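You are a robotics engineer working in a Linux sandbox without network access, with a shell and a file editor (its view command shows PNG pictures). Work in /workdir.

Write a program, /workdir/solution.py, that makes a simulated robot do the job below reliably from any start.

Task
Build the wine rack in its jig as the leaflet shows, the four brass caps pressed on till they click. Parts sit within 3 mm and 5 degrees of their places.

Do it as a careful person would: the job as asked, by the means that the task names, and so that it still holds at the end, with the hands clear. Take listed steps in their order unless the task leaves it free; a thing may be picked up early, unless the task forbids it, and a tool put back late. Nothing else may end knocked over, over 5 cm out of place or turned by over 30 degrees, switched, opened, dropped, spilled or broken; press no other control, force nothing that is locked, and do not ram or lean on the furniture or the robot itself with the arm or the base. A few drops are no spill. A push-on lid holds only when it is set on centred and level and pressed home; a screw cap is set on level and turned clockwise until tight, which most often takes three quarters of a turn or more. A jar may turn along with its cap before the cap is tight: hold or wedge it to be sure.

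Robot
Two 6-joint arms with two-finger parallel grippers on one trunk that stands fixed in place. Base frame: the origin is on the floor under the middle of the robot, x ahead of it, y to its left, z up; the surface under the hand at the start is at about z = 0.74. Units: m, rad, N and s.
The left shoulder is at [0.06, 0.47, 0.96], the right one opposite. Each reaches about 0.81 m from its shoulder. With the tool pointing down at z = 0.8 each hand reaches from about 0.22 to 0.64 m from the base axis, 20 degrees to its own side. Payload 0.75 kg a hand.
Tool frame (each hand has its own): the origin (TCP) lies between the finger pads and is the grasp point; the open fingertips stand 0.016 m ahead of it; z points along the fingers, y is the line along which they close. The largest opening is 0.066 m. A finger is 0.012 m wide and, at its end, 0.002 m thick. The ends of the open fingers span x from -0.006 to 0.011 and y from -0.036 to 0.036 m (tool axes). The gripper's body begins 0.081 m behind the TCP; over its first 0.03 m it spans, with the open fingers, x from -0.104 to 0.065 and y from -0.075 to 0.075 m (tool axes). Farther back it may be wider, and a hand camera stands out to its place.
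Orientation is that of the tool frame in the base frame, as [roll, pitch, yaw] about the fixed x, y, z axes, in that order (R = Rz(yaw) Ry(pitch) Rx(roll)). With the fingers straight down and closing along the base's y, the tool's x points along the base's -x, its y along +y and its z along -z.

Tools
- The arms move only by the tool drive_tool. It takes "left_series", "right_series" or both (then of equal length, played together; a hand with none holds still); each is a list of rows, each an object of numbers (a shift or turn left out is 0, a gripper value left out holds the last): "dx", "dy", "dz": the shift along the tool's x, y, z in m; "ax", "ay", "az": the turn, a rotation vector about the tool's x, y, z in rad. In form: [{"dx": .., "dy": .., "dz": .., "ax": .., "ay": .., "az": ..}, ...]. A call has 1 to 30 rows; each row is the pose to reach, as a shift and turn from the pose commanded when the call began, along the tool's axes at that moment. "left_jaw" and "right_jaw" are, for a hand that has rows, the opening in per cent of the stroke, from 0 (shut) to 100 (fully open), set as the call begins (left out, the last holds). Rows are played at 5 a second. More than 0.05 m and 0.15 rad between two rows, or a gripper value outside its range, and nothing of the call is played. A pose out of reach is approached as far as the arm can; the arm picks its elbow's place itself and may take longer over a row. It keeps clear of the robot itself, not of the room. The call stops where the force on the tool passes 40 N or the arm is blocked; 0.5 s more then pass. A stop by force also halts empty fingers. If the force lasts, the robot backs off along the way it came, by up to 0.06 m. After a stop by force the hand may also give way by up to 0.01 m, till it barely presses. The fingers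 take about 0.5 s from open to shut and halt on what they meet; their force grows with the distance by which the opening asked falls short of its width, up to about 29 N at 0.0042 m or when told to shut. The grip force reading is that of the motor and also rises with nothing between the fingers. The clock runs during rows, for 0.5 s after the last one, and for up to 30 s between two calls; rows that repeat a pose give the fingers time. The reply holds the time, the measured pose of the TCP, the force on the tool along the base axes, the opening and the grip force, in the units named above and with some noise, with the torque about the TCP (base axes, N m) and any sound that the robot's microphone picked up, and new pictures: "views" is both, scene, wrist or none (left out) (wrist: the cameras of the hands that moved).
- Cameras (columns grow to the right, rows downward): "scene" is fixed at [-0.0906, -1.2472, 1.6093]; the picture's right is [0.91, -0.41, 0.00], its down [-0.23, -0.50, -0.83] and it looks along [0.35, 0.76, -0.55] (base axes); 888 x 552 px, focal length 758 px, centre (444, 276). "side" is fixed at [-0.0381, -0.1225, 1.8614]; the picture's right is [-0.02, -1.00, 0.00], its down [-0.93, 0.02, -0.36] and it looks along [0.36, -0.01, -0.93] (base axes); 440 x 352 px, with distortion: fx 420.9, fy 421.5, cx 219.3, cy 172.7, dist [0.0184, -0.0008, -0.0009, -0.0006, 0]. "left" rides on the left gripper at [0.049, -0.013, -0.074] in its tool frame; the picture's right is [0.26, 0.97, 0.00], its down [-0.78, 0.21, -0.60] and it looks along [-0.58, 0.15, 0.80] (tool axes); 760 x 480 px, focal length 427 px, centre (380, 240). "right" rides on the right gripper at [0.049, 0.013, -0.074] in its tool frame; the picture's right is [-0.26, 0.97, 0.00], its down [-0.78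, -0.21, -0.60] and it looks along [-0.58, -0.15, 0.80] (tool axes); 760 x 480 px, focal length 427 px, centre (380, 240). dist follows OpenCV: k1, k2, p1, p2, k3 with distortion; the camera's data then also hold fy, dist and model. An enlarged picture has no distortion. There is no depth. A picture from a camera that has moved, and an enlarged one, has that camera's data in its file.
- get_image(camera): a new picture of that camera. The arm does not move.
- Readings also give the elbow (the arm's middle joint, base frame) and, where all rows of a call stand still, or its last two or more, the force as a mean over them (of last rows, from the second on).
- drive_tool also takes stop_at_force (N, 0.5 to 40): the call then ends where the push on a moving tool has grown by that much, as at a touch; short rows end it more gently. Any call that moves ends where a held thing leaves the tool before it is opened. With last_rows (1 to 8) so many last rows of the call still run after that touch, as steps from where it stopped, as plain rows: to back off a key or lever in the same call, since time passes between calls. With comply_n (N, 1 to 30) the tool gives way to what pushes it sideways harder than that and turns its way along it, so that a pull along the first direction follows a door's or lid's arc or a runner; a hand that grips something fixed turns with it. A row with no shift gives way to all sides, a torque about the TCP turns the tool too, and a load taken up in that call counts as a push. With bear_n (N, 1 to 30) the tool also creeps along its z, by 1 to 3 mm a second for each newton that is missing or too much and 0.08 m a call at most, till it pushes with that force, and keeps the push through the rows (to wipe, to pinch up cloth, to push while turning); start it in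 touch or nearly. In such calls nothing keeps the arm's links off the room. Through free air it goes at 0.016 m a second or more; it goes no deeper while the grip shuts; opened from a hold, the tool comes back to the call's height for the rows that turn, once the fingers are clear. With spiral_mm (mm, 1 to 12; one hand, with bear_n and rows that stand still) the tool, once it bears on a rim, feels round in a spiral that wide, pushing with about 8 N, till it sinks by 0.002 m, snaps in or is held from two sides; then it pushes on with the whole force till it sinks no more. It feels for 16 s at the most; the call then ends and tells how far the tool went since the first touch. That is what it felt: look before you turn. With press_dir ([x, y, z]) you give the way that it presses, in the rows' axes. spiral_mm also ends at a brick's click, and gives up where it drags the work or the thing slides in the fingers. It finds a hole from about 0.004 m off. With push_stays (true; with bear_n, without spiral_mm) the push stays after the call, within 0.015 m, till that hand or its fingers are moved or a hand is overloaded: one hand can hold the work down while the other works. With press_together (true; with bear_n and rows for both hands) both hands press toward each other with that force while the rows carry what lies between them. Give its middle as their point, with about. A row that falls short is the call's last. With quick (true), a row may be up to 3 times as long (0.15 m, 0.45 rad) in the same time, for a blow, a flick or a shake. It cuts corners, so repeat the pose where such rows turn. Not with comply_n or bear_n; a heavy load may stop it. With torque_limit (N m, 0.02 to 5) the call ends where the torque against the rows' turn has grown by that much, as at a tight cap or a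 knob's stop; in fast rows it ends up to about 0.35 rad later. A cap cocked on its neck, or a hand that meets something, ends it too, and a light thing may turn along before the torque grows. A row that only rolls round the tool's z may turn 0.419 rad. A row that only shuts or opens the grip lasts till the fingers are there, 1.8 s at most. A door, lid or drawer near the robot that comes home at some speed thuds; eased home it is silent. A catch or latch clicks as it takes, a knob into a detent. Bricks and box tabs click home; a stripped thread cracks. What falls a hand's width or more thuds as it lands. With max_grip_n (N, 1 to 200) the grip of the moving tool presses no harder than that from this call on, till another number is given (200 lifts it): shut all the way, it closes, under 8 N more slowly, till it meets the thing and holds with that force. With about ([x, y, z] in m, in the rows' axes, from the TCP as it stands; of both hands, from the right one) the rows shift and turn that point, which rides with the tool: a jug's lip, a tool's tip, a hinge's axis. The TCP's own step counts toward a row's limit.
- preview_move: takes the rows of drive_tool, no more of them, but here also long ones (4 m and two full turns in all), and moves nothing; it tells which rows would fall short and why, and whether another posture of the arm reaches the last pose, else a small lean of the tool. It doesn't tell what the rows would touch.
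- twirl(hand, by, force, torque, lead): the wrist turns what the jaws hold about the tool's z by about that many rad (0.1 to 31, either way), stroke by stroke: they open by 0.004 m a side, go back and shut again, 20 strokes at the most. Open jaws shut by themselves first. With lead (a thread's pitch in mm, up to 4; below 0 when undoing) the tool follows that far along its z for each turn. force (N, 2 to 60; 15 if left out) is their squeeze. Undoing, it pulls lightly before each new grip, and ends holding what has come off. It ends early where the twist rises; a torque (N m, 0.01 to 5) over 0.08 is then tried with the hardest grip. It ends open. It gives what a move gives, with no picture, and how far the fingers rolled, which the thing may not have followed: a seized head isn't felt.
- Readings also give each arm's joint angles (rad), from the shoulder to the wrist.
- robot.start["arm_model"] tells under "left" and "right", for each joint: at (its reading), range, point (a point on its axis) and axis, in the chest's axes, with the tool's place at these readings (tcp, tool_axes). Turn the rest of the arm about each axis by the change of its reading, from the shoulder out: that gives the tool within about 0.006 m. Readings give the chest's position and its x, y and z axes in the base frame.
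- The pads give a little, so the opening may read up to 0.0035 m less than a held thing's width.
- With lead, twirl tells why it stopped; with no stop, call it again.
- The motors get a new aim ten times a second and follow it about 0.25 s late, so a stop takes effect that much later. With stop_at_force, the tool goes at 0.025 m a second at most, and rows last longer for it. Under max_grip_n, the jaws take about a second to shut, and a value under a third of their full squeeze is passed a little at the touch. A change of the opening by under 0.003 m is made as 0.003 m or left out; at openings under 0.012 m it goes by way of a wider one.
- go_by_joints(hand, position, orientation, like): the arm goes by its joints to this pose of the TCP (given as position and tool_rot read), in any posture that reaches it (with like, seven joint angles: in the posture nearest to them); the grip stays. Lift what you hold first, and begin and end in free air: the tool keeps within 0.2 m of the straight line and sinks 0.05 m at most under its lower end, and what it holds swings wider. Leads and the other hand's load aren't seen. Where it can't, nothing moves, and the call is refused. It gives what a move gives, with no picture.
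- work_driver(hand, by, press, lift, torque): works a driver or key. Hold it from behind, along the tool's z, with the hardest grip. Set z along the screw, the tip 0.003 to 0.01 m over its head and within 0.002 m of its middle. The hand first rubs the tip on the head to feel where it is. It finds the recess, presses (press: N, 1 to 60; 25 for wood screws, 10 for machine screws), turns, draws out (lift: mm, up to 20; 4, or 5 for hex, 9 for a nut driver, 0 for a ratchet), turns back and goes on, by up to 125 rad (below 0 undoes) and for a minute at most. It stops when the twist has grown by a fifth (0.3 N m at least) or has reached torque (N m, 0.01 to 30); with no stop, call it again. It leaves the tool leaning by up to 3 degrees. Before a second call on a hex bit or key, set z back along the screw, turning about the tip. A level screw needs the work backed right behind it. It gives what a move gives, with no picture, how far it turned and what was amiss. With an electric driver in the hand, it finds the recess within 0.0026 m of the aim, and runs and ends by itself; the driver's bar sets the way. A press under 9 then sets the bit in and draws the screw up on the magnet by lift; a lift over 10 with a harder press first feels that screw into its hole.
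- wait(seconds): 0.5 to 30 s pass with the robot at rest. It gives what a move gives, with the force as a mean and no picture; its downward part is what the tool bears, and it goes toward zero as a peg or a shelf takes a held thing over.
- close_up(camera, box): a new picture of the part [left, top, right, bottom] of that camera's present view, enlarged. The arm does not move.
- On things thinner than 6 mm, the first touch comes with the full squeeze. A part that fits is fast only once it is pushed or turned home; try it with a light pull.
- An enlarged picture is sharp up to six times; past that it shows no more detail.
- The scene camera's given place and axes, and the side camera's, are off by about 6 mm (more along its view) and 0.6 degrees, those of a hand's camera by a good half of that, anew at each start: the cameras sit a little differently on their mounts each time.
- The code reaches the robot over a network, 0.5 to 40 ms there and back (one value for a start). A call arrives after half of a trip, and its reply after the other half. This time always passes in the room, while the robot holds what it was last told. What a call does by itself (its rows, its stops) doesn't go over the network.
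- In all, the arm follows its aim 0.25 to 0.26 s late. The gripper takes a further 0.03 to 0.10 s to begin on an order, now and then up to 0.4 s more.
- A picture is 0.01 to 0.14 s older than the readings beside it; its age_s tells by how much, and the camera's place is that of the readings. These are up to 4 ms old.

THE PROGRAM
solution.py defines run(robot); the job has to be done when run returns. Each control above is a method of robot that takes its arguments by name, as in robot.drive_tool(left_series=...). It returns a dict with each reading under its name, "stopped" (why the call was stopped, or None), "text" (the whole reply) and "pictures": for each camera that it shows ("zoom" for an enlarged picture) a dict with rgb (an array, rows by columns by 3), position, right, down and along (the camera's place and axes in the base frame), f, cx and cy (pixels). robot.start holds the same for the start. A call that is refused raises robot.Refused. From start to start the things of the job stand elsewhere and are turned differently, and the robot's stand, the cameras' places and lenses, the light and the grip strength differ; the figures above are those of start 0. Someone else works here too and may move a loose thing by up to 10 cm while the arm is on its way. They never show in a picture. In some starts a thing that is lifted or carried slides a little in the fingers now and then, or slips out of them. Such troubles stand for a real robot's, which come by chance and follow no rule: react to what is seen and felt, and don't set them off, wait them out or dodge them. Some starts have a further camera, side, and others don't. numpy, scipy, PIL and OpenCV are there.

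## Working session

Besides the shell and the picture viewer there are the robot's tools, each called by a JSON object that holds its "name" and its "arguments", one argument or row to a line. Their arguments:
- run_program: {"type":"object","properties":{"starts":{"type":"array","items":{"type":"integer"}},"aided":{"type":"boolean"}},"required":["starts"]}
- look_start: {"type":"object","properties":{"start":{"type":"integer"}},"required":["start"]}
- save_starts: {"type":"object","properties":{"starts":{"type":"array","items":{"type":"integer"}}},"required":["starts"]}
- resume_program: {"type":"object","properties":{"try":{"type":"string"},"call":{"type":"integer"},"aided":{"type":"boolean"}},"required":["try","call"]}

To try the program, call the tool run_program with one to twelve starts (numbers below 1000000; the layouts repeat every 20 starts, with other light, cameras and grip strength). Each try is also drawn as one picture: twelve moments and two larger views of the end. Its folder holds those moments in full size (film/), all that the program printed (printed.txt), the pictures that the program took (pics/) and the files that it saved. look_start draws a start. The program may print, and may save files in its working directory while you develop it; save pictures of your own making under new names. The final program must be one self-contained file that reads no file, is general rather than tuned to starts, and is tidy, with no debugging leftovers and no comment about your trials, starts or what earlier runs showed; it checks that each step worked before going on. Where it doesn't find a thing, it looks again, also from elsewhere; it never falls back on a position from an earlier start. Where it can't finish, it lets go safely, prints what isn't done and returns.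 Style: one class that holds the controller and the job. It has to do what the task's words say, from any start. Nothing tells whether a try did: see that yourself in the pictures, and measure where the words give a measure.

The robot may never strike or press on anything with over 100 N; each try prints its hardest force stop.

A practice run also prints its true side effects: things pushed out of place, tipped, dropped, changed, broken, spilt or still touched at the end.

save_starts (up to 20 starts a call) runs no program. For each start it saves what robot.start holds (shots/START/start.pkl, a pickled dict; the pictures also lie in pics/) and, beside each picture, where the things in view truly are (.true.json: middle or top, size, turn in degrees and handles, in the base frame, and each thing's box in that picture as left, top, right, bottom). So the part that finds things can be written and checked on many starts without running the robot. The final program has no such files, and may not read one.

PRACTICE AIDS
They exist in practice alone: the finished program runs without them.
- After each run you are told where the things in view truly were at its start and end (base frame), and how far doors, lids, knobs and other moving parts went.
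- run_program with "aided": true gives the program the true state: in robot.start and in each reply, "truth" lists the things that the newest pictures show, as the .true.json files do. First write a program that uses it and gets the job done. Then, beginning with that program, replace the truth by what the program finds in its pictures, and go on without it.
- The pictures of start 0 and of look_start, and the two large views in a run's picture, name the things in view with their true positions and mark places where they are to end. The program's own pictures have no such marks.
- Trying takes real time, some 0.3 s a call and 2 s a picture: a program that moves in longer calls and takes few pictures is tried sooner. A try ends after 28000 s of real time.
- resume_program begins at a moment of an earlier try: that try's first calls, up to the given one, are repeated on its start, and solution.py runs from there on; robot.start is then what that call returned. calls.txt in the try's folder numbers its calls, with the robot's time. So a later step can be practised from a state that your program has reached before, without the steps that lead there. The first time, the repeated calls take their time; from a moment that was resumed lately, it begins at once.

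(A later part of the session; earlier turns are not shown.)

{"name": "run_program", "arguments": {
  "starts": [84,85,86,87,88,89,91,92,93,94,95,97]
}}

```text
start 84: the program ran to its end; ended at 2544 s after 1460 calls; force stops 0; side effects: none; picture: runs/034_start84/film.png
truly, at the start (base frame, m): oak rail middle [0.333, 0.237, 0.749], turned -96.0 degrees; oak rail middle [0.346, -0.399, 0.749], turned -89.0 degrees; oak cross bar middle [0.498, -0.364, 0.749], turned -89.0 degrees; oak cross bar middle [0.436, 0.206, 0.749], turned -95.0 degrees; dark cross bar middle [0.543, 0.242, 0.749], turned -89.0 degrees; dark key bar middle [0.596, -0.406, 0.749], turned -88.0 degrees; oak rail middle [0.385, 0.239, 0.749], turned -90.0 degrees; oak rail middle [0.292, -0.433, 0.749], turned 86.0 degrees; oak cross bar middle [0.418, -0.365, 0.749], turned -78.0 degrees; oak cross bar middle [0.495, 0.207, 0.749], turned -90.0 degrees; dark cross bar middle [0.545, -0.395, 0.749], turned -91.0 degrees; dark key bar middle [0.599, 0.224, 0.749], turned -93.0 degrees; oak post middle [0.648, 0.09, 0.819], turned 90.0 degrees; oak post middle [0.648, 0.04, 0.819], turned 90.0 degrees; oak post middle [0.648, -0.01, 0.819], turned 90.0 degrees; oak post middle [0.648, -0.06, 0.819], turned 90.0 degrees
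truly, at the end (base frame, m): oak rail middle [0.361, -0.086, 0.881], turned 90.0 degrees; oak rail middle [0.569, -0.085, 0.758], turned 90.0 degrees; oak cross bar middle [0.465, -0.19, 0.758], turned 180.0 degrees; oak cross bar middle [0.465, 0.018, 0.758], turned 0.0 degrees; dark cross bar middle [0.543, 0.242, 0.749], turned -89.0 degrees; dark key bar middle [0.465, -0.085, 0.758], turned 90.0 degrees; oak rail middle [0.361, -0.085, 0.758], turned 90.0 degrees; oak rail middle [0.569, -0.086, 0.881], turned -90.0 degrees; oak cross bar middle [0.465, 0.019, 0.881], turned 0.0 degrees; oak cross bar middle [0.447, 0.022, 0.825], turned 29.0 degrees; dark cross bar middle [0.465, -0.085, 0.758], turned 0.0 degrees; dark key bar middle [0.599, 0.224, 0.749], turned -93.0 degrees; oak post middle [0.361, 0.018, 0.824], turned -34.0 degrees; oak post middle [0.569, 0.018, 0.824], turned 34.0 degrees; oak post middle [0.361, -0.19, 0.824], turned 33.0 degrees; oak post middle [0.569, -0.189, 0.824], turned 35.0 degrees
Not done. Still to be fitted: cross, middle, key, cap, cap, cap, cap.

start 85: the program ran to its end; ended at 1450 s after 832 calls; force stops 0; side effects: none; picture: runs/034_start85/film.png
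truly, at the start (base frame, m): oak rail middle [0.252, 0.118, 0.749], turned -88.0 degrees; oak rail middle [0.346, -0.53, 0.749], turned -86.0 degrees; oak cross bar middle [0.44, -0.436, 0.749], turned -84.0 degrees; oak cross bar middle [0.381, 0.148, 0.749], turned -87.0 degrees; dark cross bar middle [0.496, 0.171, 0.749], turned -89.0 degrees; dark key bar middle [0.551, -0.462, 0.749], turned -91.0 degrees; oak rail middle [0.311, 0.136, 0.749], turned -85.0 degrees; oak rail middle [0.265, -0.351, 0.749], turned 93.0 degrees; oak cross bar middle [0.388, -0.434, 0.749], turned -90.0 degrees; oak cross bar middle [0.44, 0.162, 0.749], turned -85.0 degrees; dark cross bar middle [0.504, -0.46, 0.749], turned -88.0 degrees; dark key bar middle [0.537, 0.149, 0.749], turned -90.0 degrees; oak post middle [0.598, 0.04, 0.819], turned 90.0 degrees; oak post middle [0.598, -0.01, 0.819], turned 90.0 degrees; oak post middle [0.598, -0.06, 0.819], turned 90.0 degrees; oak post middle [0.598, -0.11, 0.819], turned 90.0 degrees
truly, at the end (base frame, m): oak rail middle [0.311, -0.136, 0.881], turned -90.0 degrees; oak rail middle [0.519, -0.135, 0.881], turned -90.0 degrees; oak cross bar middle [0.415, -0.239, 0.758], turned -180.0 degrees; oak cross bar middle [0.415, -0.031, 0.881], turned 0.0 degrees; dark cross bar middle [0.415, -0.135, 0.881], turned -180.0 degrees; dark key bar middle [0.415, -0.135, 0.758], turned 90.0 degrees; oak rail middle [0.311, -0.135, 0.758], turned 90.0 degrees; oak rail middle [0.519, -0.135, 0.758], turned -90.0 degrees; oak cross bar middle [0.416, -0.239, 0.881], turned -180.0 degrees; oak cross bar middle [0.415, -0.031, 0.758], turned 0.0 degrees; dark cross bar middle [0.415, -0.135, 0.758], turned -180.0 degrees; dark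 key bar middle [0.415, -0.135, 0.881], turned -90.0 degrees; oak post middle [0.311, -0.032, 0.824], turned 14.0 degrees; oak post middle [0.312, -0.24, 0.824], turned 33.0 degrees; oak post middle [0.52, -0.238, 0.824], turned 15.0 degrees; oak post middle [0.519, -0.031, 0.824], turned 91.0 degrees
The rack is built; all caps have clicked.

start 86: the program ran to its end; ended at 1286 s after 675 calls; force stops 0; side effects: none; picture: runs/034_start86/film.png
truly, at the start (base frame, m): oak rail middle [0.273, 0.195, 0.749], turned -85.0 degrees; oak rail middle [0.338, -0.454, 0.749], turned -88.0 degrees; oak cross bar middle [0.435, -0.423, 0.749], turned -96.0 degrees; oak cross bar middle [0.391, 0.188, 0.749], turned -94.0 degrees; dark cross bar middle [0.502, 0.187, 0.749], turned -87.0 degrees; dark key bar middle [0.567, -0.454, 0.749], turned -90.0 degrees; oak rail middle [0.329, 0.147, 0.749], turned -89.0 degrees; oak rail middle [0.259, -0.446, 0.749], turned -89.0 degrees; oak cross bar middle [0.388, -0.434, 0.749], turned -90.0 degrees; oak cross bar middle [0.458, 0.158, 0.749], turned -89.0 degrees; dark cross bar middle [0.521, -0.454, 0.749], turned -89.0 degrees; dark key bar middle [0.548, 0.138, 0.749], turned -91.0 degrees; oak post middle [0.598, 0.04, 0.819], turned 90.0 degrees; oak post middle [0.598, -0.01, 0.819], turned 90.0 degrees; oak post middle [0.598, -0.06, 0.819], turned 90.0 degrees; oak post middle [0.598, -0.11, 0.819], turned 90.0 degrees
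truly, at the end (base frame, m): oak rail middle [0.269, 0.232, 0.749], turned -78.0 degrees; oak rail middle [0.519, -0.135, 0.758], turned -90.0 degrees; oak cross bar middle [0.435, -0.423, 0.749], turned -96.0 degrees; oak cross bar middle [0.415, -0.031, 0.758], turned 180.0 degrees; dark cross bar middle [0.327, 0.148, 0.749], turned -90.0 degrees; dark key bar middle [0.415, -0.135, 0.758], turned 90.0 degrees; oak rail middle [0.311, -0.135, 0.758], turned 90.0 degrees; oak rail middle [0.52, -0.135, 0.881], turned 90.0 degrees; oak cross bar middle [0.416, -0.239, 0.758], turned 180.0 degrees; oak cross bar middle [0.458, 0.158, 0.749], turned -89.0 degrees; dark cross bar middle [0.415, -0.135, 0.758], turned 180.0 degrees; dark key bar middle [0.548, 0.138, 0.749], turned -91.0 degrees; oak post middle [0.311, -0.03, 0.824], turned 15.0 degrees; oak post middle [0.52, -0.239, 0.824], turned 15.0 degrees; oak post middle [0.312, -0.239, 0.824], turned 30.0 degrees; oak post middle [0.519, -0.031, 0.824], turned 89.0 degrees
Not done. Still to be fitted: rail, cross, cross, middle, key, cap, cap, cap, cap.

start 87: the program ran to its end; ended at 1389 s after 813 calls; force stops 0; side effects: none; picture: runs/034_start87/film.png
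truly, at the start (base frame, m): oak rail middle [0.253, 0.234, 0.749], turned -90.0 degrees; oak rail middle [0.325, -0.352, 0.749], turned -93.0 degrees; oak cross bar middle [0.438, -0.421, 0.749], turned -88.0 degrees; oak cross bar middle [0.389, 0.224, 0.749], turned -91.0 degrees; dark cross bar middle [0.496, 0.223, 0.749], turned -85.0 degrees; dark key bar middle [0.543, -0.368, 0.749], turned -89.0 degrees; oak rail middle [0.322, 0.222, 0.749], turned -89.0 degrees; oak rail middle [0.265, -0.407, 0.749], turned -96.0 degrees; oak cross bar middle [0.376, -0.376, 0.749], turned 87.0 degrees; oak cross bar middle [0.438, 0.211, 0.749], turned -94.0 degrees; dark cross bar middle [0.489, -0.367, 0.749], turned -89.0 degrees; dark key bar middle [0.552, 0.223, 0.749], turned -94.0 degrees; oak post middle [0.598, 0.09, 0.819], turned 90.0 degrees; oak post middle [0.598, 0.04, 0.819], turned 90.0 degrees; oak post middle [0.598, -0.01, 0.819], turned 90.0 degrees; oak post middle [0.598, -0.06, 0.819], turned 90.0 degrees
truly, at the end (base frame, m): oak rail middle [0.311, -0.085, 0.758], turned 90.0 degrees; oak rail middle [0.519, -0.085, 0.758], turned 90.0 degrees; oak cross bar middle [0.415, -0.189, 0.758], turned 180.0 degrees; oak cross bar middle [0.416, 0.019, 0.758], turned 0.0 degrees; dark cross bar middle [0.416, -0.085, 0.881], turned 0.0 degrees; dark key bar middle [0.416, -0.085, 0.758], turned 90.0 degrees; oak rail middle [0.312, -0.085, 0.881], turned 90.0 degrees; oak rail middle [0.52, -0.085, 0.881], turned 90.0 degrees; oak cross bar middle [0.416, -0.189, 0.881], turned 0.0 degrees; oak cross bar middle [0.416, 0.019, 0.881], turned 0.0 degrees; dark cross bar middle [0.416, -0.085, 0.758], turned 180.0 degrees; dark key bar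 middle [0.416, -0.085, 0.881], turned -90.0 degrees; oak post middle [0.312, 0.019, 0.824], turned -46.0 degrees; oak post middle [0.52, 0.019, 0.824], turned 75.0 degrees; oak post middle [0.312, -0.189, 0.824], turned 30.0 degrees; oak post middle [0.52, -0.189, 0.824], turned 29.0 degrees
The rack is built; all caps have clicked.

start 88: the program ran to its end; ended at 1374 s after 778 calls; force stops 0; side effects: none; picture: runs/034_start88/film.png
truly, at the start (base frame, m): oak rail middle [0.303, 0.01, 0.749], turned 82.0 degrees; oak rail middle [0.392, -0.376, 0.749], turned -92.0 degrees; oak cross bar middle [0.477, -0.372, 0.749], turned -91.0 degrees; oak cross bar middle [0.446, 0.238, 0.749], turned -91.0 degrees; dark cross bar middle [0.546, 0.216, 0.749], turned -93.0 degrees; dark key bar middle [0.657, -0.424, 0.749], turned 86.0 degrees; oak rail middle [0.386, 0.23, 0.749], turned -82.0 degrees; oak rail middle [0.323, -0.342, 0.749], turned 98.0 degrees; oak cross bar middle [0.438, -0.384, 0.749], turned -90.0 degrees; oak cross bar middle [0.489, 0.199, 0.749], turned -89.0 degrees; dark cross bar middle [0.553, -0.483, 0.749], turned -80.0 degrees; dark key bar middle [0.606, 0.233, 0.749], turned -93.0 degrees; oak post middle [0.648, 0.09, 0.819], turned 90.0 degrees; oak post middle [0.648, 0.04, 0.819], turned 90.0 degrees; oak post middle [0.648, -0.01, 0.819], turned 90.0 degrees; oak post middle [0.648, -0.06, 0.819], turned 90.0 degrees
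truly, at the end (base frame, m): oak rail middle [0.361, -0.085, 0.758], turned 90.0 degrees; oak rail middle [0.57, -0.085, 0.881], turned -90.0 degrees; oak cross bar middle [0.466, -0.189, 0.881], turned -180.0 degrees; oak cross bar middle [0.465, 0.019, 0.881], turned 0.0 degrees; dark cross bar middle [0.466, -0.085, 0.881], turned 0.0 degrees; dark key bar middle [0.466, -0.085, 0.758], turned 90.0 degrees; oak rail middle [0.362, -0.085, 0.881], turned 90.0 degrees; oak rail middle [0.569, -0.085, 0.758], turned -90.0 degrees; oak cross bar middle [0.466, -0.189, 0.758], turned 180.0 degrees; oak cross bar middle [0.466, 0.019, 0.758], turned 0.0 degrees; dark cross bar middle [0.466, -0.085, 0.758], turned 0.0 degrees; dark key bar middle [0.466, -0.085, 0.881], turned -90.0 degrees; oak post middle [0.361, 0.019, 0.824], turned -31.0 degrees; oak post middle [0.569, 0.019, 0.824], turned 29.0 degrees; oak post middle [0.362, -0.189, 0.824], turned 31.0 degrees; oak post middle [0.57, -0.189, 0.824], turned 45.0 degrees
The rack is built; all caps have clicked.

start 89: the program ran to its end; ended at 1346 s after 799 calls; force stops 0; side effects: none; picture: runs/034_start89/film.png
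truly, at the start (base frame, m): oak rail middle [0.27, 0.073, 0.749], turned 88.0 degrees; oak rail middle [0.34, -0.407, 0.749], turned -91.0 degrees; oak cross bar middle [0.439, -0.376, 0.749], turned -87.0 degrees; oak cross bar middle [0.515, 0.231, 0.749], turned -86.0 degrees; dark cross bar middle [0.638, 0.242, 0.749], turned -88.0 degrees; dark key bar middle [0.556, -0.428, 0.749], turned -83.0 degrees; oak rail middle [0.356, 0.182, 0.749], turned -77.0 degrees; oak rail middle [0.264, -0.381, 0.749], turned -96.0 degrees; oak cross bar middle [0.383, -0.352, 0.749], turned -89.0 degrees; oak cross bar middle [0.443, 0.183, 0.749], turned -82.0 degrees; dark cross bar middle [0.489, -0.388, 0.749], turned -91.0 degrees; dark key bar middle [0.577, 0.245, 0.749], turned -94.0 degrees; oak post middle [0.598, 0.09, 0.819], turned 90.0 degrees; oak post middle [0.598, 0.04, 0.819], turned 90.0 degrees; oak post middle [0.598, -0.01, 0.819], turned 90.0 degrees; oak post middle [0.598, -0.06, 0.819], turned 90.0 degrees
truly, at the end (base frame, m): oak rail middle [0.311, -0.085, 0.758], turned -90.0 degrees; oak rail middle [0.52, -0.085, 0.881], turned 90.0 degrees; oak cross bar middle [0.416, -0.189, 0.758], turned 180.0 degrees; oak cross bar middle [0.416, 0.019, 0.881], turned 0.0 degrees; dark cross bar middle [0.416, -0.085, 0.881], turned 0.0 degrees; dark key bar middle [0.415, -0.085, 0.758], turned 90.0 degrees; oak rail middle [0.312, -0.085, 0.881], turned 90.0 degrees; oak rail middle [0.519, -0.085, 0.758], turned 90.0 degrees; oak cross bar middle [0.416, -0.189, 0.881], turned 180.0 degrees; oak cross bar middle [0.415, 0.019, 0.758], turned 0.0 degrees; dark cross bar middle [0.415, -0.085, 0.758], turned 180.0 degrees; dark key bar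 middle [0.416, -0.085, 0.881], turned -90.0 degrees; oak post middle [0.312, 0.019, 0.824], turned -46.0 degrees; oak post middle [0.52, 0.019, 0.824], turned 74.0 degrees; oak post middle [0.312, -0.189, 0.824], turned 30.0 degrees; oak post middle [0.52, -0.189, 0.824], turned 30.0 degrees
The rack is built; all caps have clicked.

start 91: the program ran to its end; ended at 1364 s after 808 calls; force stops 0; side effects: none; picture: runs/034_start91/film.png
truly, at the start (base frame, m): oak rail middle [0.295, 0.184, 0.749], turned -90.0 degrees; oak rail middle [0.382, -0.518, 0.749], turned -96.0 degrees; oak cross bar middle [0.478, -0.352, 0.749], turned -92.0 degrees; oak cross bar middle [0.437, 0.205, 0.749], turned -96.0 degrees; dark cross bar middle [0.552, 0.242, 0.749], turned -85.0 degrees; dark key bar middle [0.616, -0.405, 0.749], turned -89.0 degrees; oak rail middle [0.37, 0.206, 0.749], turned -83.0 degrees; oak rail middle [0.308, -0.337, 0.749], turned -90.0 degrees; oak cross bar middle [0.433, -0.394, 0.749], turned -89.0 degrees; oak cross bar middle [0.492, 0.214, 0.749], turned -91.0 degrees; dark cross bar middle [0.54, -0.413, 0.749], turned -87.0 degrees; dark key bar middle [0.599, 0.2, 0.749], turned -90.0 degrees; oak post middle [0.648, 0.09, 0.819], turned 90.0 degrees; oak post middle [0.648, 0.04, 0.819], turned 90.0 degrees; oak post middle [0.648, -0.01, 0.819], turned 90.0 degrees; oak post middle [0.648, -0.06, 0.819], turned 90.0 degrees
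truly, at the end (base frame, m): oak rail middle [0.361, -0.085, 0.881], turned 90.0 degrees; oak rail middle [0.569, -0.086, 0.881], turned -90.0 degrees; oak cross bar middle [0.465, -0.189, 0.758], turned 180.0 degrees; oak cross bar middle [0.466, 0.018, 0.881], turned 0.0 degrees; dark cross bar middle [0.465, -0.086, 0.881], turned 0.0 degrees; dark key bar middle [0.465, -0.085, 0.758], turned -90.0 degrees; oak rail middle [0.361, -0.085, 0.758], turned 90.0 degrees; oak rail middle [0.569, -0.085, 0.758], turned 90.0 degrees; oak cross bar middle [0.465, -0.189, 0.881], turned 180.0 degrees; oak cross bar middle [0.465, 0.019, 0.758], turned 0.0 degrees; dark cross bar middle [0.465, -0.085, 0.758], turned 0.0 degrees; dark key bar middle [0.465, -0.086, 0.881], turned -90.0 degrees; oak post middle [0.362, 0.019, 0.824], turned -30.0 degrees; oak post middle [0.57, 0.018, 0.824], turned 30.0 degrees; oak post middle [0.36, -0.189, 0.824], turned 30.0 degrees; oak post middle [0.568, -0.19, 0.824], turned 46.0 degrees
The rack is built; all caps have clicked.

start 92: the program ran to its end; ended at 1579 s after 905 calls; force stops 0; side effects: none; picture: runs/034_start92/film.png
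truly, at the start (base frame, m): oak rail middle [0.303, -0.078, 0.749], turned 83.0 degrees; oak rail middle [0.394, -0.388, 0.749], turned -94.0 degrees; oak cross bar middle [0.5, -0.401, 0.749], turned -96.0 degrees; oak cross bar middle [0.31, 0.227, 0.749], turned -96.0 degrees; dark cross bar middle [0.551, 0.239, 0.749], turned -90.0 degrees; dark key bar middle [0.6, -0.386, 0.749], turned -90.0 degrees; oak rail middle [0.44, 0.224, 0.749], turned -88.0 degrees; oak rail middle [0.345, -0.384, 0.749], turned -87.0 degrees; oak cross bar middle [0.448, -0.363, 0.749], turned -90.0 degrees; oak cross bar middle [0.496, 0.193, 0.749], turned -86.0 degrees; dark cross bar middle [0.56, -0.353, 0.749], turned -91.0 degrees; dark key bar middle [0.591, 0.246, 0.749], turned -89.0 degrees; oak post middle [0.648, 0.09, 0.819], turned 90.0 degrees; oak post middle [0.648, 0.04, 0.819], turned 90.0 degrees; oak post middle [0.648, -0.01, 0.819], turned 90.0 degrees; oak post middle [0.648, -0.06, 0.819], turned 90.0 degrees
truly, at the end (base frame, m): oak rail middle [0.361, -0.085, 0.758], turned 90.0 degrees; oak rail middle [0.569, -0.085, 0.881], turned -90.0 degrees; oak cross bar middle [0.465, -0.189, 0.758], turned 180.0 degrees; oak cross bar middle [0.466, 0.019, 0.758], turned -180.0 degrees; dark cross bar middle [0.466, -0.085, 0.881], turned 0.0 degrees; dark key bar middle [0.466, -0.085, 0.758], turned -90.0 degrees; oak rail middle [0.362, -0.085, 0.881], turned -90.0 degrees; oak rail middle [0.569, -0.085, 0.758], turned 90.0 degrees; oak cross bar middle [0.466, -0.189, 0.881], turned 180.0 degrees; oak cross bar middle [0.466, 0.019, 0.881], turned 0.0 degrees; dark cross bar middle [0.465, -0.085, 0.758], turned 0.0 degrees; dark key bar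 middle [0.465, -0.085, 0.881], turned -90.0 degrees; oak post middle [0.362, 0.019, 0.824], turned 0.0 degrees; oak post middle [0.57, 0.019, 0.824], turned 30.0 degrees; oak post middle [0.362, -0.189, 0.824], turned 33.0 degrees; oak post middle [0.57, -0.189, 0.824], turned 46.0 degrees
The rack is built; all caps have clicked.

start 93: the program ran to its end; ended at 1423 s after 811 calls; force stops 0; side effects: none; picture: runs/034_start93/film.png
truly, at the start (base frame, m): oak rail middle [0.325, 0.256, 0.749], turned -100.0 degrees; oak rail middle [0.345, -0.373, 0.749], turned -100.0 degrees; oak cross bar middle [0.482, -0.375, 0.749], turned -91.0 degrees; oak cross bar middle [0.447, 0.204, 0.749], turned -93.0 degrees; dark cross bar middle [0.535, 0.218, 0.749], turned -92.0 degrees; dark key bar middle [0.597, -0.404, 0.749], turned -96.0 degrees; oak rail middle [0.396, 0.23, 0.749], turned -91.0 degrees; oak rail middle [0.287, -0.327, 0.749], turned -90.0 degrees; oak cross bar middle [0.425, -0.388, 0.749], turned -95.0 degrees; oak cross bar middle [0.492, 0.214, 0.749], turned -91.0 degrees; dark cross bar middle [0.54, -0.422, 0.749], turned -93.0 degrees; dark key bar middle [0.585, 0.191, 0.749], turned -90.0 degrees; oak post middle [0.648, 0.09, 0.819], turned 90.0 degrees; oak post middle [0.648, 0.04, 0.819], turned 90.0 degrees; oak post middle [0.648, -0.01, 0.819], turned 90.0 degrees; oak post middle [0.648, -0.06, 0.819], turned 90.0 degrees
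truly, at the end (base frame, m): oak rail middle [0.362, -0.085, 0.881], turned 90.0 degrees; oak rail middle [0.569, -0.085, 0.758], turned 90.0 degrees; oak cross bar middle [0.466, -0.189, 0.881], turned -180.0 degrees; oak cross bar middle [0.465, 0.019, 0.758], turned 0.0 degrees; dark cross bar middle [0.466, -0.085, 0.881], turned 0.0 degrees; dark key bar middle [0.465, -0.085, 0.758], turned -90.0 degrees; oak rail middle [0.361, -0.085, 0.758], turned 90.0 degrees; oak rail middle [0.57, -0.085, 0.881], turned 90.0 degrees; oak cross bar middle [0.466, -0.189, 0.758], turned -180.0 degrees; oak cross bar middle [0.466, 0.019, 0.881], turned 0.0 degrees; dark cross bar middle [0.466, -0.085, 0.758], turned -180.0 degrees; dark key bar middle [0.466, -0.085, 0.881], turned -90.0 degrees; oak post middle [0.362, 0.019, 0.824], turned -30.0 degrees; oak post middle [0.569, 0.019, 0.824], turned 30.0 degrees; oak post middle [0.362, -0.189, 0.824], turned 31.0 degrees; oak post middle [0.57, -0.188, 0.824], turned 165.0 degrees
The rack is built; all caps have clicked.

start 94: the program ran to its end; ended at 1264 s after 748 calls; force stops 0; side effects: none; picture: runs/034_start94/film.png
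truly, at the start (base frame, m): oak rail middle [0.328, 0.328, 0.749], turned -95.0 degrees; oak rail middle [0.398, -0.306, 0.749], turned -88.0 degrees; oak cross bar middle [0.489, -0.266, 0.749], turned -93.0 degrees; oak cross bar middle [0.426, 0.335, 0.749], turned -90.0 degrees; dark cross bar middle [0.557, 0.292, 0.749], turned -89.0 degrees; dark key bar middle [0.6, -0.286, 0.749], turned -90.0 degrees; oak rail middle [0.379, 0.338, 0.749], turned -93.0 degrees; oak rail middle [0.318, -0.241, 0.749], turned 89.0 degrees; oak cross bar middle [0.442, -0.293, 0.749], turned -88.0 degrees; oak cross bar middle [0.479, 0.306, 0.749], turned -97.0 degrees; dark cross bar middle [0.546, -0.33, 0.749], turned -85.0 degrees; dark key bar middle [0.6, 0.313, 0.749], turned -91.0 degrees; oak post middle [0.648, 0.19, 0.819], turned 90.0 degrees; oak post middle [0.648, 0.14, 0.819], turned 90.0 degrees; oak post middle [0.648, 0.09, 0.819], turned 90.0 degrees; oak post middle [0.648, 0.04, 0.819], turned 90.0 degrees
truly, at the end (base frame, m): oak rail middle [0.361, 0.015, 0.881], turned 90.0 degrees; oak rail middle [0.569, 0.015, 0.758], turned -90.0 degrees; oak cross bar middle [0.465, -0.089, 0.758], turned 0.0 degrees; oak cross bar middle [0.465, 0.119, 0.881], turned 0.0 degrees; dark cross bar middle [0.465, 0.015, 0.758], turned 0.0 degrees; dark key bar middle [0.465, 0.015, 0.758], turned -90.0 degrees; oak rail middle [0.569, 0.015, 0.881], turned -90.0 degrees; oak rail middle [0.361, 0.015, 0.758], turned -90.0 degrees; oak cross bar middle [0.465, -0.089, 0.881], turned -180.0 degrees; oak cross bar middle [0.465, 0.119, 0.758], turned 0.0 degrees; dark cross bar middle [0.465, 0.015, 0.881], turned -180.0 degrees; dark key bar middle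 [0.465, 0.015, 0.881], turned -90.0 degrees; oak post middle [0.361, -0.089, 0.824], turned 45.0 degrees; oak post middle [0.569, 0.119, 0.824], turned 60.0 degrees; oak post middle [0.361, 0.119, 0.824], turned -30.0 degrees; oak post middle [0.569, -0.089, 0.824], turned 45.0 degrees
The rack is built; all caps have clicked.

start 95: the program ran to its end; ended at 1572 s after 887 calls; force stops 0; side effects: none; picture: runs/034_start95/film.png
truly, at the start (base frame, m): oak rail middle [0.32, 0.182, 0.749], turned -95.0 degrees; oak rail middle [0.385, -0.353, 0.749], turned 95.0 degrees; oak cross bar middle [0.492, -0.382, 0.749], turned -90.0 degrees; oak cross bar middle [0.671, 0.243, 0.749], turned -80.0 degrees; dark cross bar middle [0.534, 0.225, 0.749], turned -90.0 degrees; dark key bar middle [0.589, -0.375, 0.749], turned -89.0 degrees; oak rail middle [0.414, 0.193, 0.749], turned -80.0 degrees; oak rail middle [0.315, -0.326, 0.749], turned -82.0 degrees; oak cross bar middle [0.441, -0.42, 0.749], turned -91.0 degrees; oak cross bar middle [0.476, 0.2, 0.749], turned -91.0 degrees; dark cross bar middle [0.54, -0.409, 0.749], turned -91.0 degrees; dark key bar middle [0.602, 0.22, 0.749], turned -92.0 degrees; oak post middle [0.648, 0.09, 0.819], turned 90.0 degrees; oak post middle [0.648, 0.04, 0.819], turned 90.0 degrees; oak post middle [0.648, -0.01, 0.819], turned 90.0 degrees; oak post middle [0.648, -0.06, 0.819], turned 90.0 degrees
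truly, at the end (base frame, m): oak rail middle [0.362, -0.085, 0.881], turned 90.0 degrees; oak rail middle [0.57, -0.085, 0.881], turned 90.0 degrees; oak cross bar middle [0.466, -0.189, 0.758], turned -180.0 degrees; oak cross bar middle [0.466, 0.019, 0.758], turned 0.0 degrees; dark cross bar middle [0.466, -0.085, 0.881], turned 0.0 degrees; dark key bar middle [0.466, -0.085, 0.758], turned -90.0 degrees; oak rail middle [0.361, -0.085, 0.758], turned 90.0 degrees; oak rail middle [0.57, -0.085, 0.758], turned 90.0 degrees; oak cross bar middle [0.466, -0.189, 0.881], turned -180.0 degrees; oak cross bar middle [0.466, 0.019, 0.881], turned 0.0 degrees; dark cross bar middle [0.466, -0.085, 0.758], turned -180.0 degrees; dark key bar middle [0.466, -0.085, 0.881], turned -90.0 degrees; oak post middle [0.362, 0.019, 0.824], turned 12.0 degrees; oak post middle [0.57, 0.019, 0.824], turned 75.0 degrees; oak post middle [0.362, -0.189, 0.824], turned -164.0 degrees; oak post middle [0.57, -0.188, 0.824], turned 165.0 degrees
The rack is built; all caps have clicked.

start 97: the program ran to its end; ended at 1301 s after 749 calls; force stops 0; side effects: none; picture: runs/034_start97/film.png
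truly, at the start (base frame, m): oak rail middle [0.273, 0.322, 0.749], turned -99.0 degrees; oak rail middle [0.324, -0.266, 0.749], turned 95.0 degrees; oak cross bar middle [0.448, -0.304, 0.749], turned -89.0 degrees; oak cross bar middle [0.388, 0.29, 0.749], turned -84.0 degrees; dark cross bar middle [0.51, 0.286, 0.749], turned -90.0 degrees; dark key bar middle [0.54, -0.278, 0.749], turned -88.0 degrees; oak rail middle [0.334, 0.315, 0.749], turned -89.0 degrees; oak rail middle [0.265, -0.286, 0.749], turned 93.0 degrees; oak cross bar middle [0.39, -0.309, 0.749], turned -84.0 degrees; oak cross bar middle [0.467, 0.338, 0.749], turned 88.0 degrees; dark cross bar middle [0.498, -0.306, 0.749], turned -89.0 degrees; dark key bar middle [0.611, 0.352, 0.749], turned 104.0 degrees; oak post middle [0.598, 0.19, 0.819], turned 90.0 degrees; oak post middle [0.598, 0.14, 0.819], turned 90.0 degrees; oak post middle [0.598, 0.09, 0.819], turned 90.0 degrees; oak post middle [0.598, 0.04, 0.819], turned 90.0 degrees
truly, at the end (base frame, m): oak rail middle [0.52, 0.015, 0.881], turned 90.0 degrees; oak rail middle [0.519, 0.015, 0.758], turned -90.0 degrees; oak cross bar middle [0.416, -0.089, 0.758], turned 180.0 degrees; oak cross bar middle [0.416, 0.119, 0.881], turned 180.0 degrees; dark cross bar middle [0.416, 0.015, 0.758], turned 0.0 degrees; dark key bar middle [0.416, 0.015, 0.881], turned -90.0 degrees; oak rail middle [0.312, 0.015, 0.881], turned 90.0 degrees; oak rail middle [0.311, 0.015, 0.758], turned -90.0 degrees; oak cross bar middle [0.415, -0.089, 0.881], turned 180.0 degrees; oak cross bar middle [0.416, 0.119, 0.758], turned 0.0 degrees; dark cross bar middle [0.416, 0.015, 0.881], turned 180.0 degrees; dark key bar middle [0.416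, 0.015, 0.758], turned 90.0 degrees; oak post middle [0.312, 0.119, 0.824], turned -45.0 degrees; oak post middle [0.312, -0.089, 0.824], turned -15.0 degrees; oak post middle [0.52, 0.119, 0.824], turned 15.0 degrees; oak post middle [0.52, -0.09, 0.824], turned 75.0 degrees
The rack is built; all caps have clicked.
```

View /workdir/runs/034_start84/film.png

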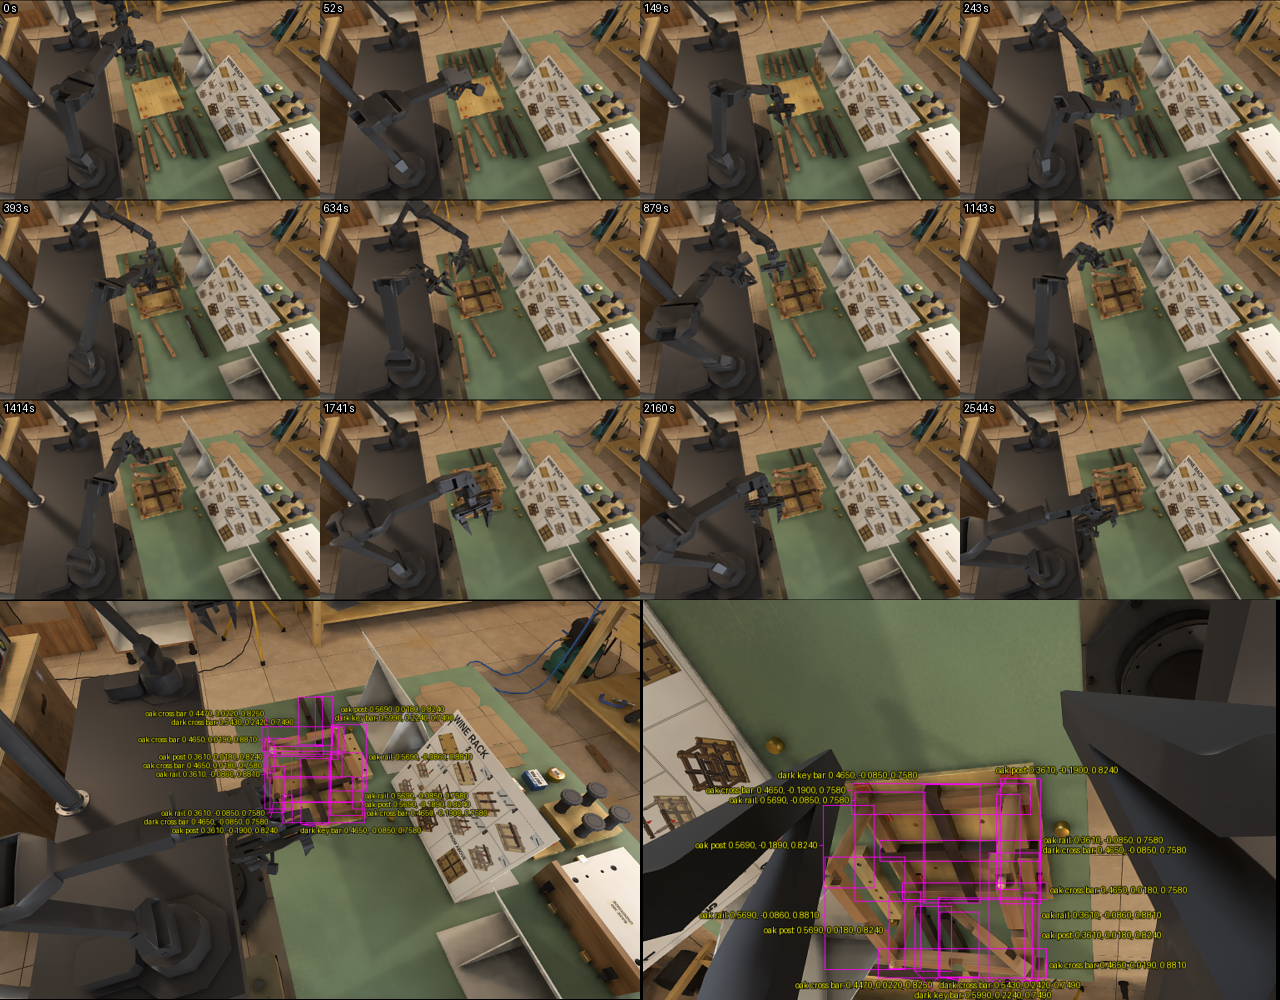

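View /workdir/runs/034_start86/film.png

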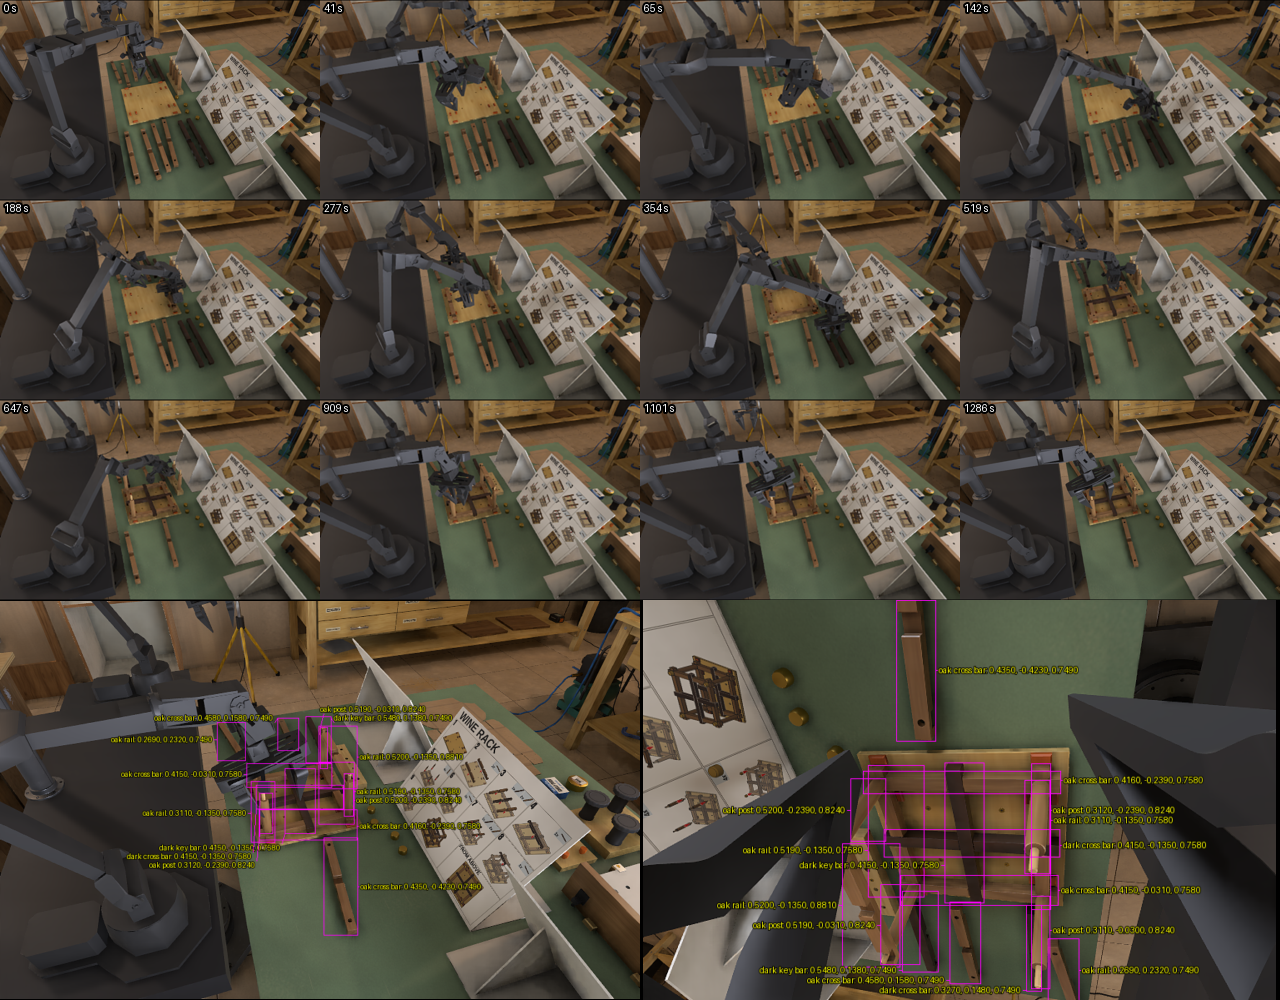

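```bash
cd /workdir; ls runs/034_start84 runs/034_start86; cat runs/034_start84/printed.txt runs/034_start86/printed.txt; head -20 runs/034_start86/calls.txt; cat dev/use.sh dev/res.sh dev/mk.sh; ls dev dev/src
```

```text
runs/034_start84:
calls.txt
film
film.png
pics
printed.txt
solution.py

runs/034_start86:
calls.txt
film
film.png
pics
printed.txt
solution.py
Not done. Still to be fitted: cross, middle, key, cap, cap, cap, cap.
Not done. Still to be fitted: rail, cross, cross, middle, key, cap, cap, cap, cap.
1 0.9 s go_by_joints
2 3.2 s drive_tool
3 3.9 s go_by_joints
4 4.0 s get_image
5 4.8 s go_by_joints
6 7.6 s drive_tool
7 8.3 s go_by_joints
8 8.3 s get_image
9 14.2 s drive_tool
10 14.9 s go_by_joints
11 18.7 s drive_tool
12 19.4 s go_by_joints
13 19.4 s get_image
14 23.0 s drive_tool
15 23.8 s go_by_joints
16 23.8 s get_image
17 26.5 s drive_tool
18 27.2 s go_by_joints
19 27.2 s get_image
20 29.8 s drive_tool
#!/bin/sh
cd /workdir/dev && ./mk.sh && cat rack.py $1 > ../solution.py
#!/bin/sh
# res.sh folder call [extra python]
cd /workdir/dev && ./use.sh ${W:-w_dev.py} && printf "RESUME='/workdir/runs/$1/state$2.pkl'\n$3\n" >> ../solution.py
#!/bin/sh
cd /workdir/dev && cat src/[a-z]_*.py > rack.py
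dev:
__pycache__
a1.py
a10.py
a11.py
a12.py
a13.py
a14.py
a15.py
a16.py
a17.py
a18.py
a19.py
a2.py
a20.py
a21.py
a22.py
a23.pkl
a23.py
a24.py
a25.py
a26.py
a27.py
a28.py
a29.py
a3.py
a30.py
a31.py
a32.py
a33.py
a34.py
a35.py
a36.py
a37.py
a38.py
a39.py
a4.py
a40.py
a41.py
a42.py
a43.py
a44.py
a45.py
a46.py
a47.py
a48.py
a5.py
a6.py
a7.out
a7.py
a8.py
a9.py
body.pkl
dims.py
e100.py
e101.py
e102.py
e103.py
e104.py
e105.py
e106.py
ed.py
final_candidate.py
fingers.pkl
flip.pkl
geo.py
kin.py
lead019.pkl
lg.py
lg.sh
loc0.pkl
loc20.pkl
loose0.pkl
loose1.pkl
loose10.pkl
loose2.pkl
loose3.pkl
loose4.pkl
loose5.pkl
loose6.pkl
loose7.pkl
loose8.pkl
loose9.pkl
m1.png
m2.png
m3.png
mk.sh
mont.py
mounts.pkl
o1
o2
om.py
p.out
p0.out
p1.out
plot.py
prep0.pkl
prep1.pkl
prep10.pkl
prep2.pkl
prep3.pkl
prep4.pkl
prep5.pkl
prep6.pkl
prep7.pkl
prep8.pkl
prep9.pkl
rack.py
res.sh
s0.pkl
s1.pkl
src
src_020
src_021
src_024
src_027
src_031
src_033
st.sh
sv.py
t1.py
t10.py
t11.py
t2.py
t20.py
t21.py
t22.py
t23.py
t24.py
t25.py
t26.py
t27.py
t28.py
t29.py
t3.py
t30.py
t31.py
t32.py
t33.py
t34.py
t35.py
t36.py
t4.py
t5.py
t6.py
t7.py
t8.py
t9.py
tr.py
u.py
use.sh
v1.py
v2.py
w_dev.py
w_id.py
w_prev.py
w_survey.py
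w_x.py
w_y.py

dev/src:
a_geometry.py
b_shapes.py
c_vision.py
d_arms.py
d_job.py
e_control.py
f_survey.py
g_plan.py
h_work.py
z_end.py
```

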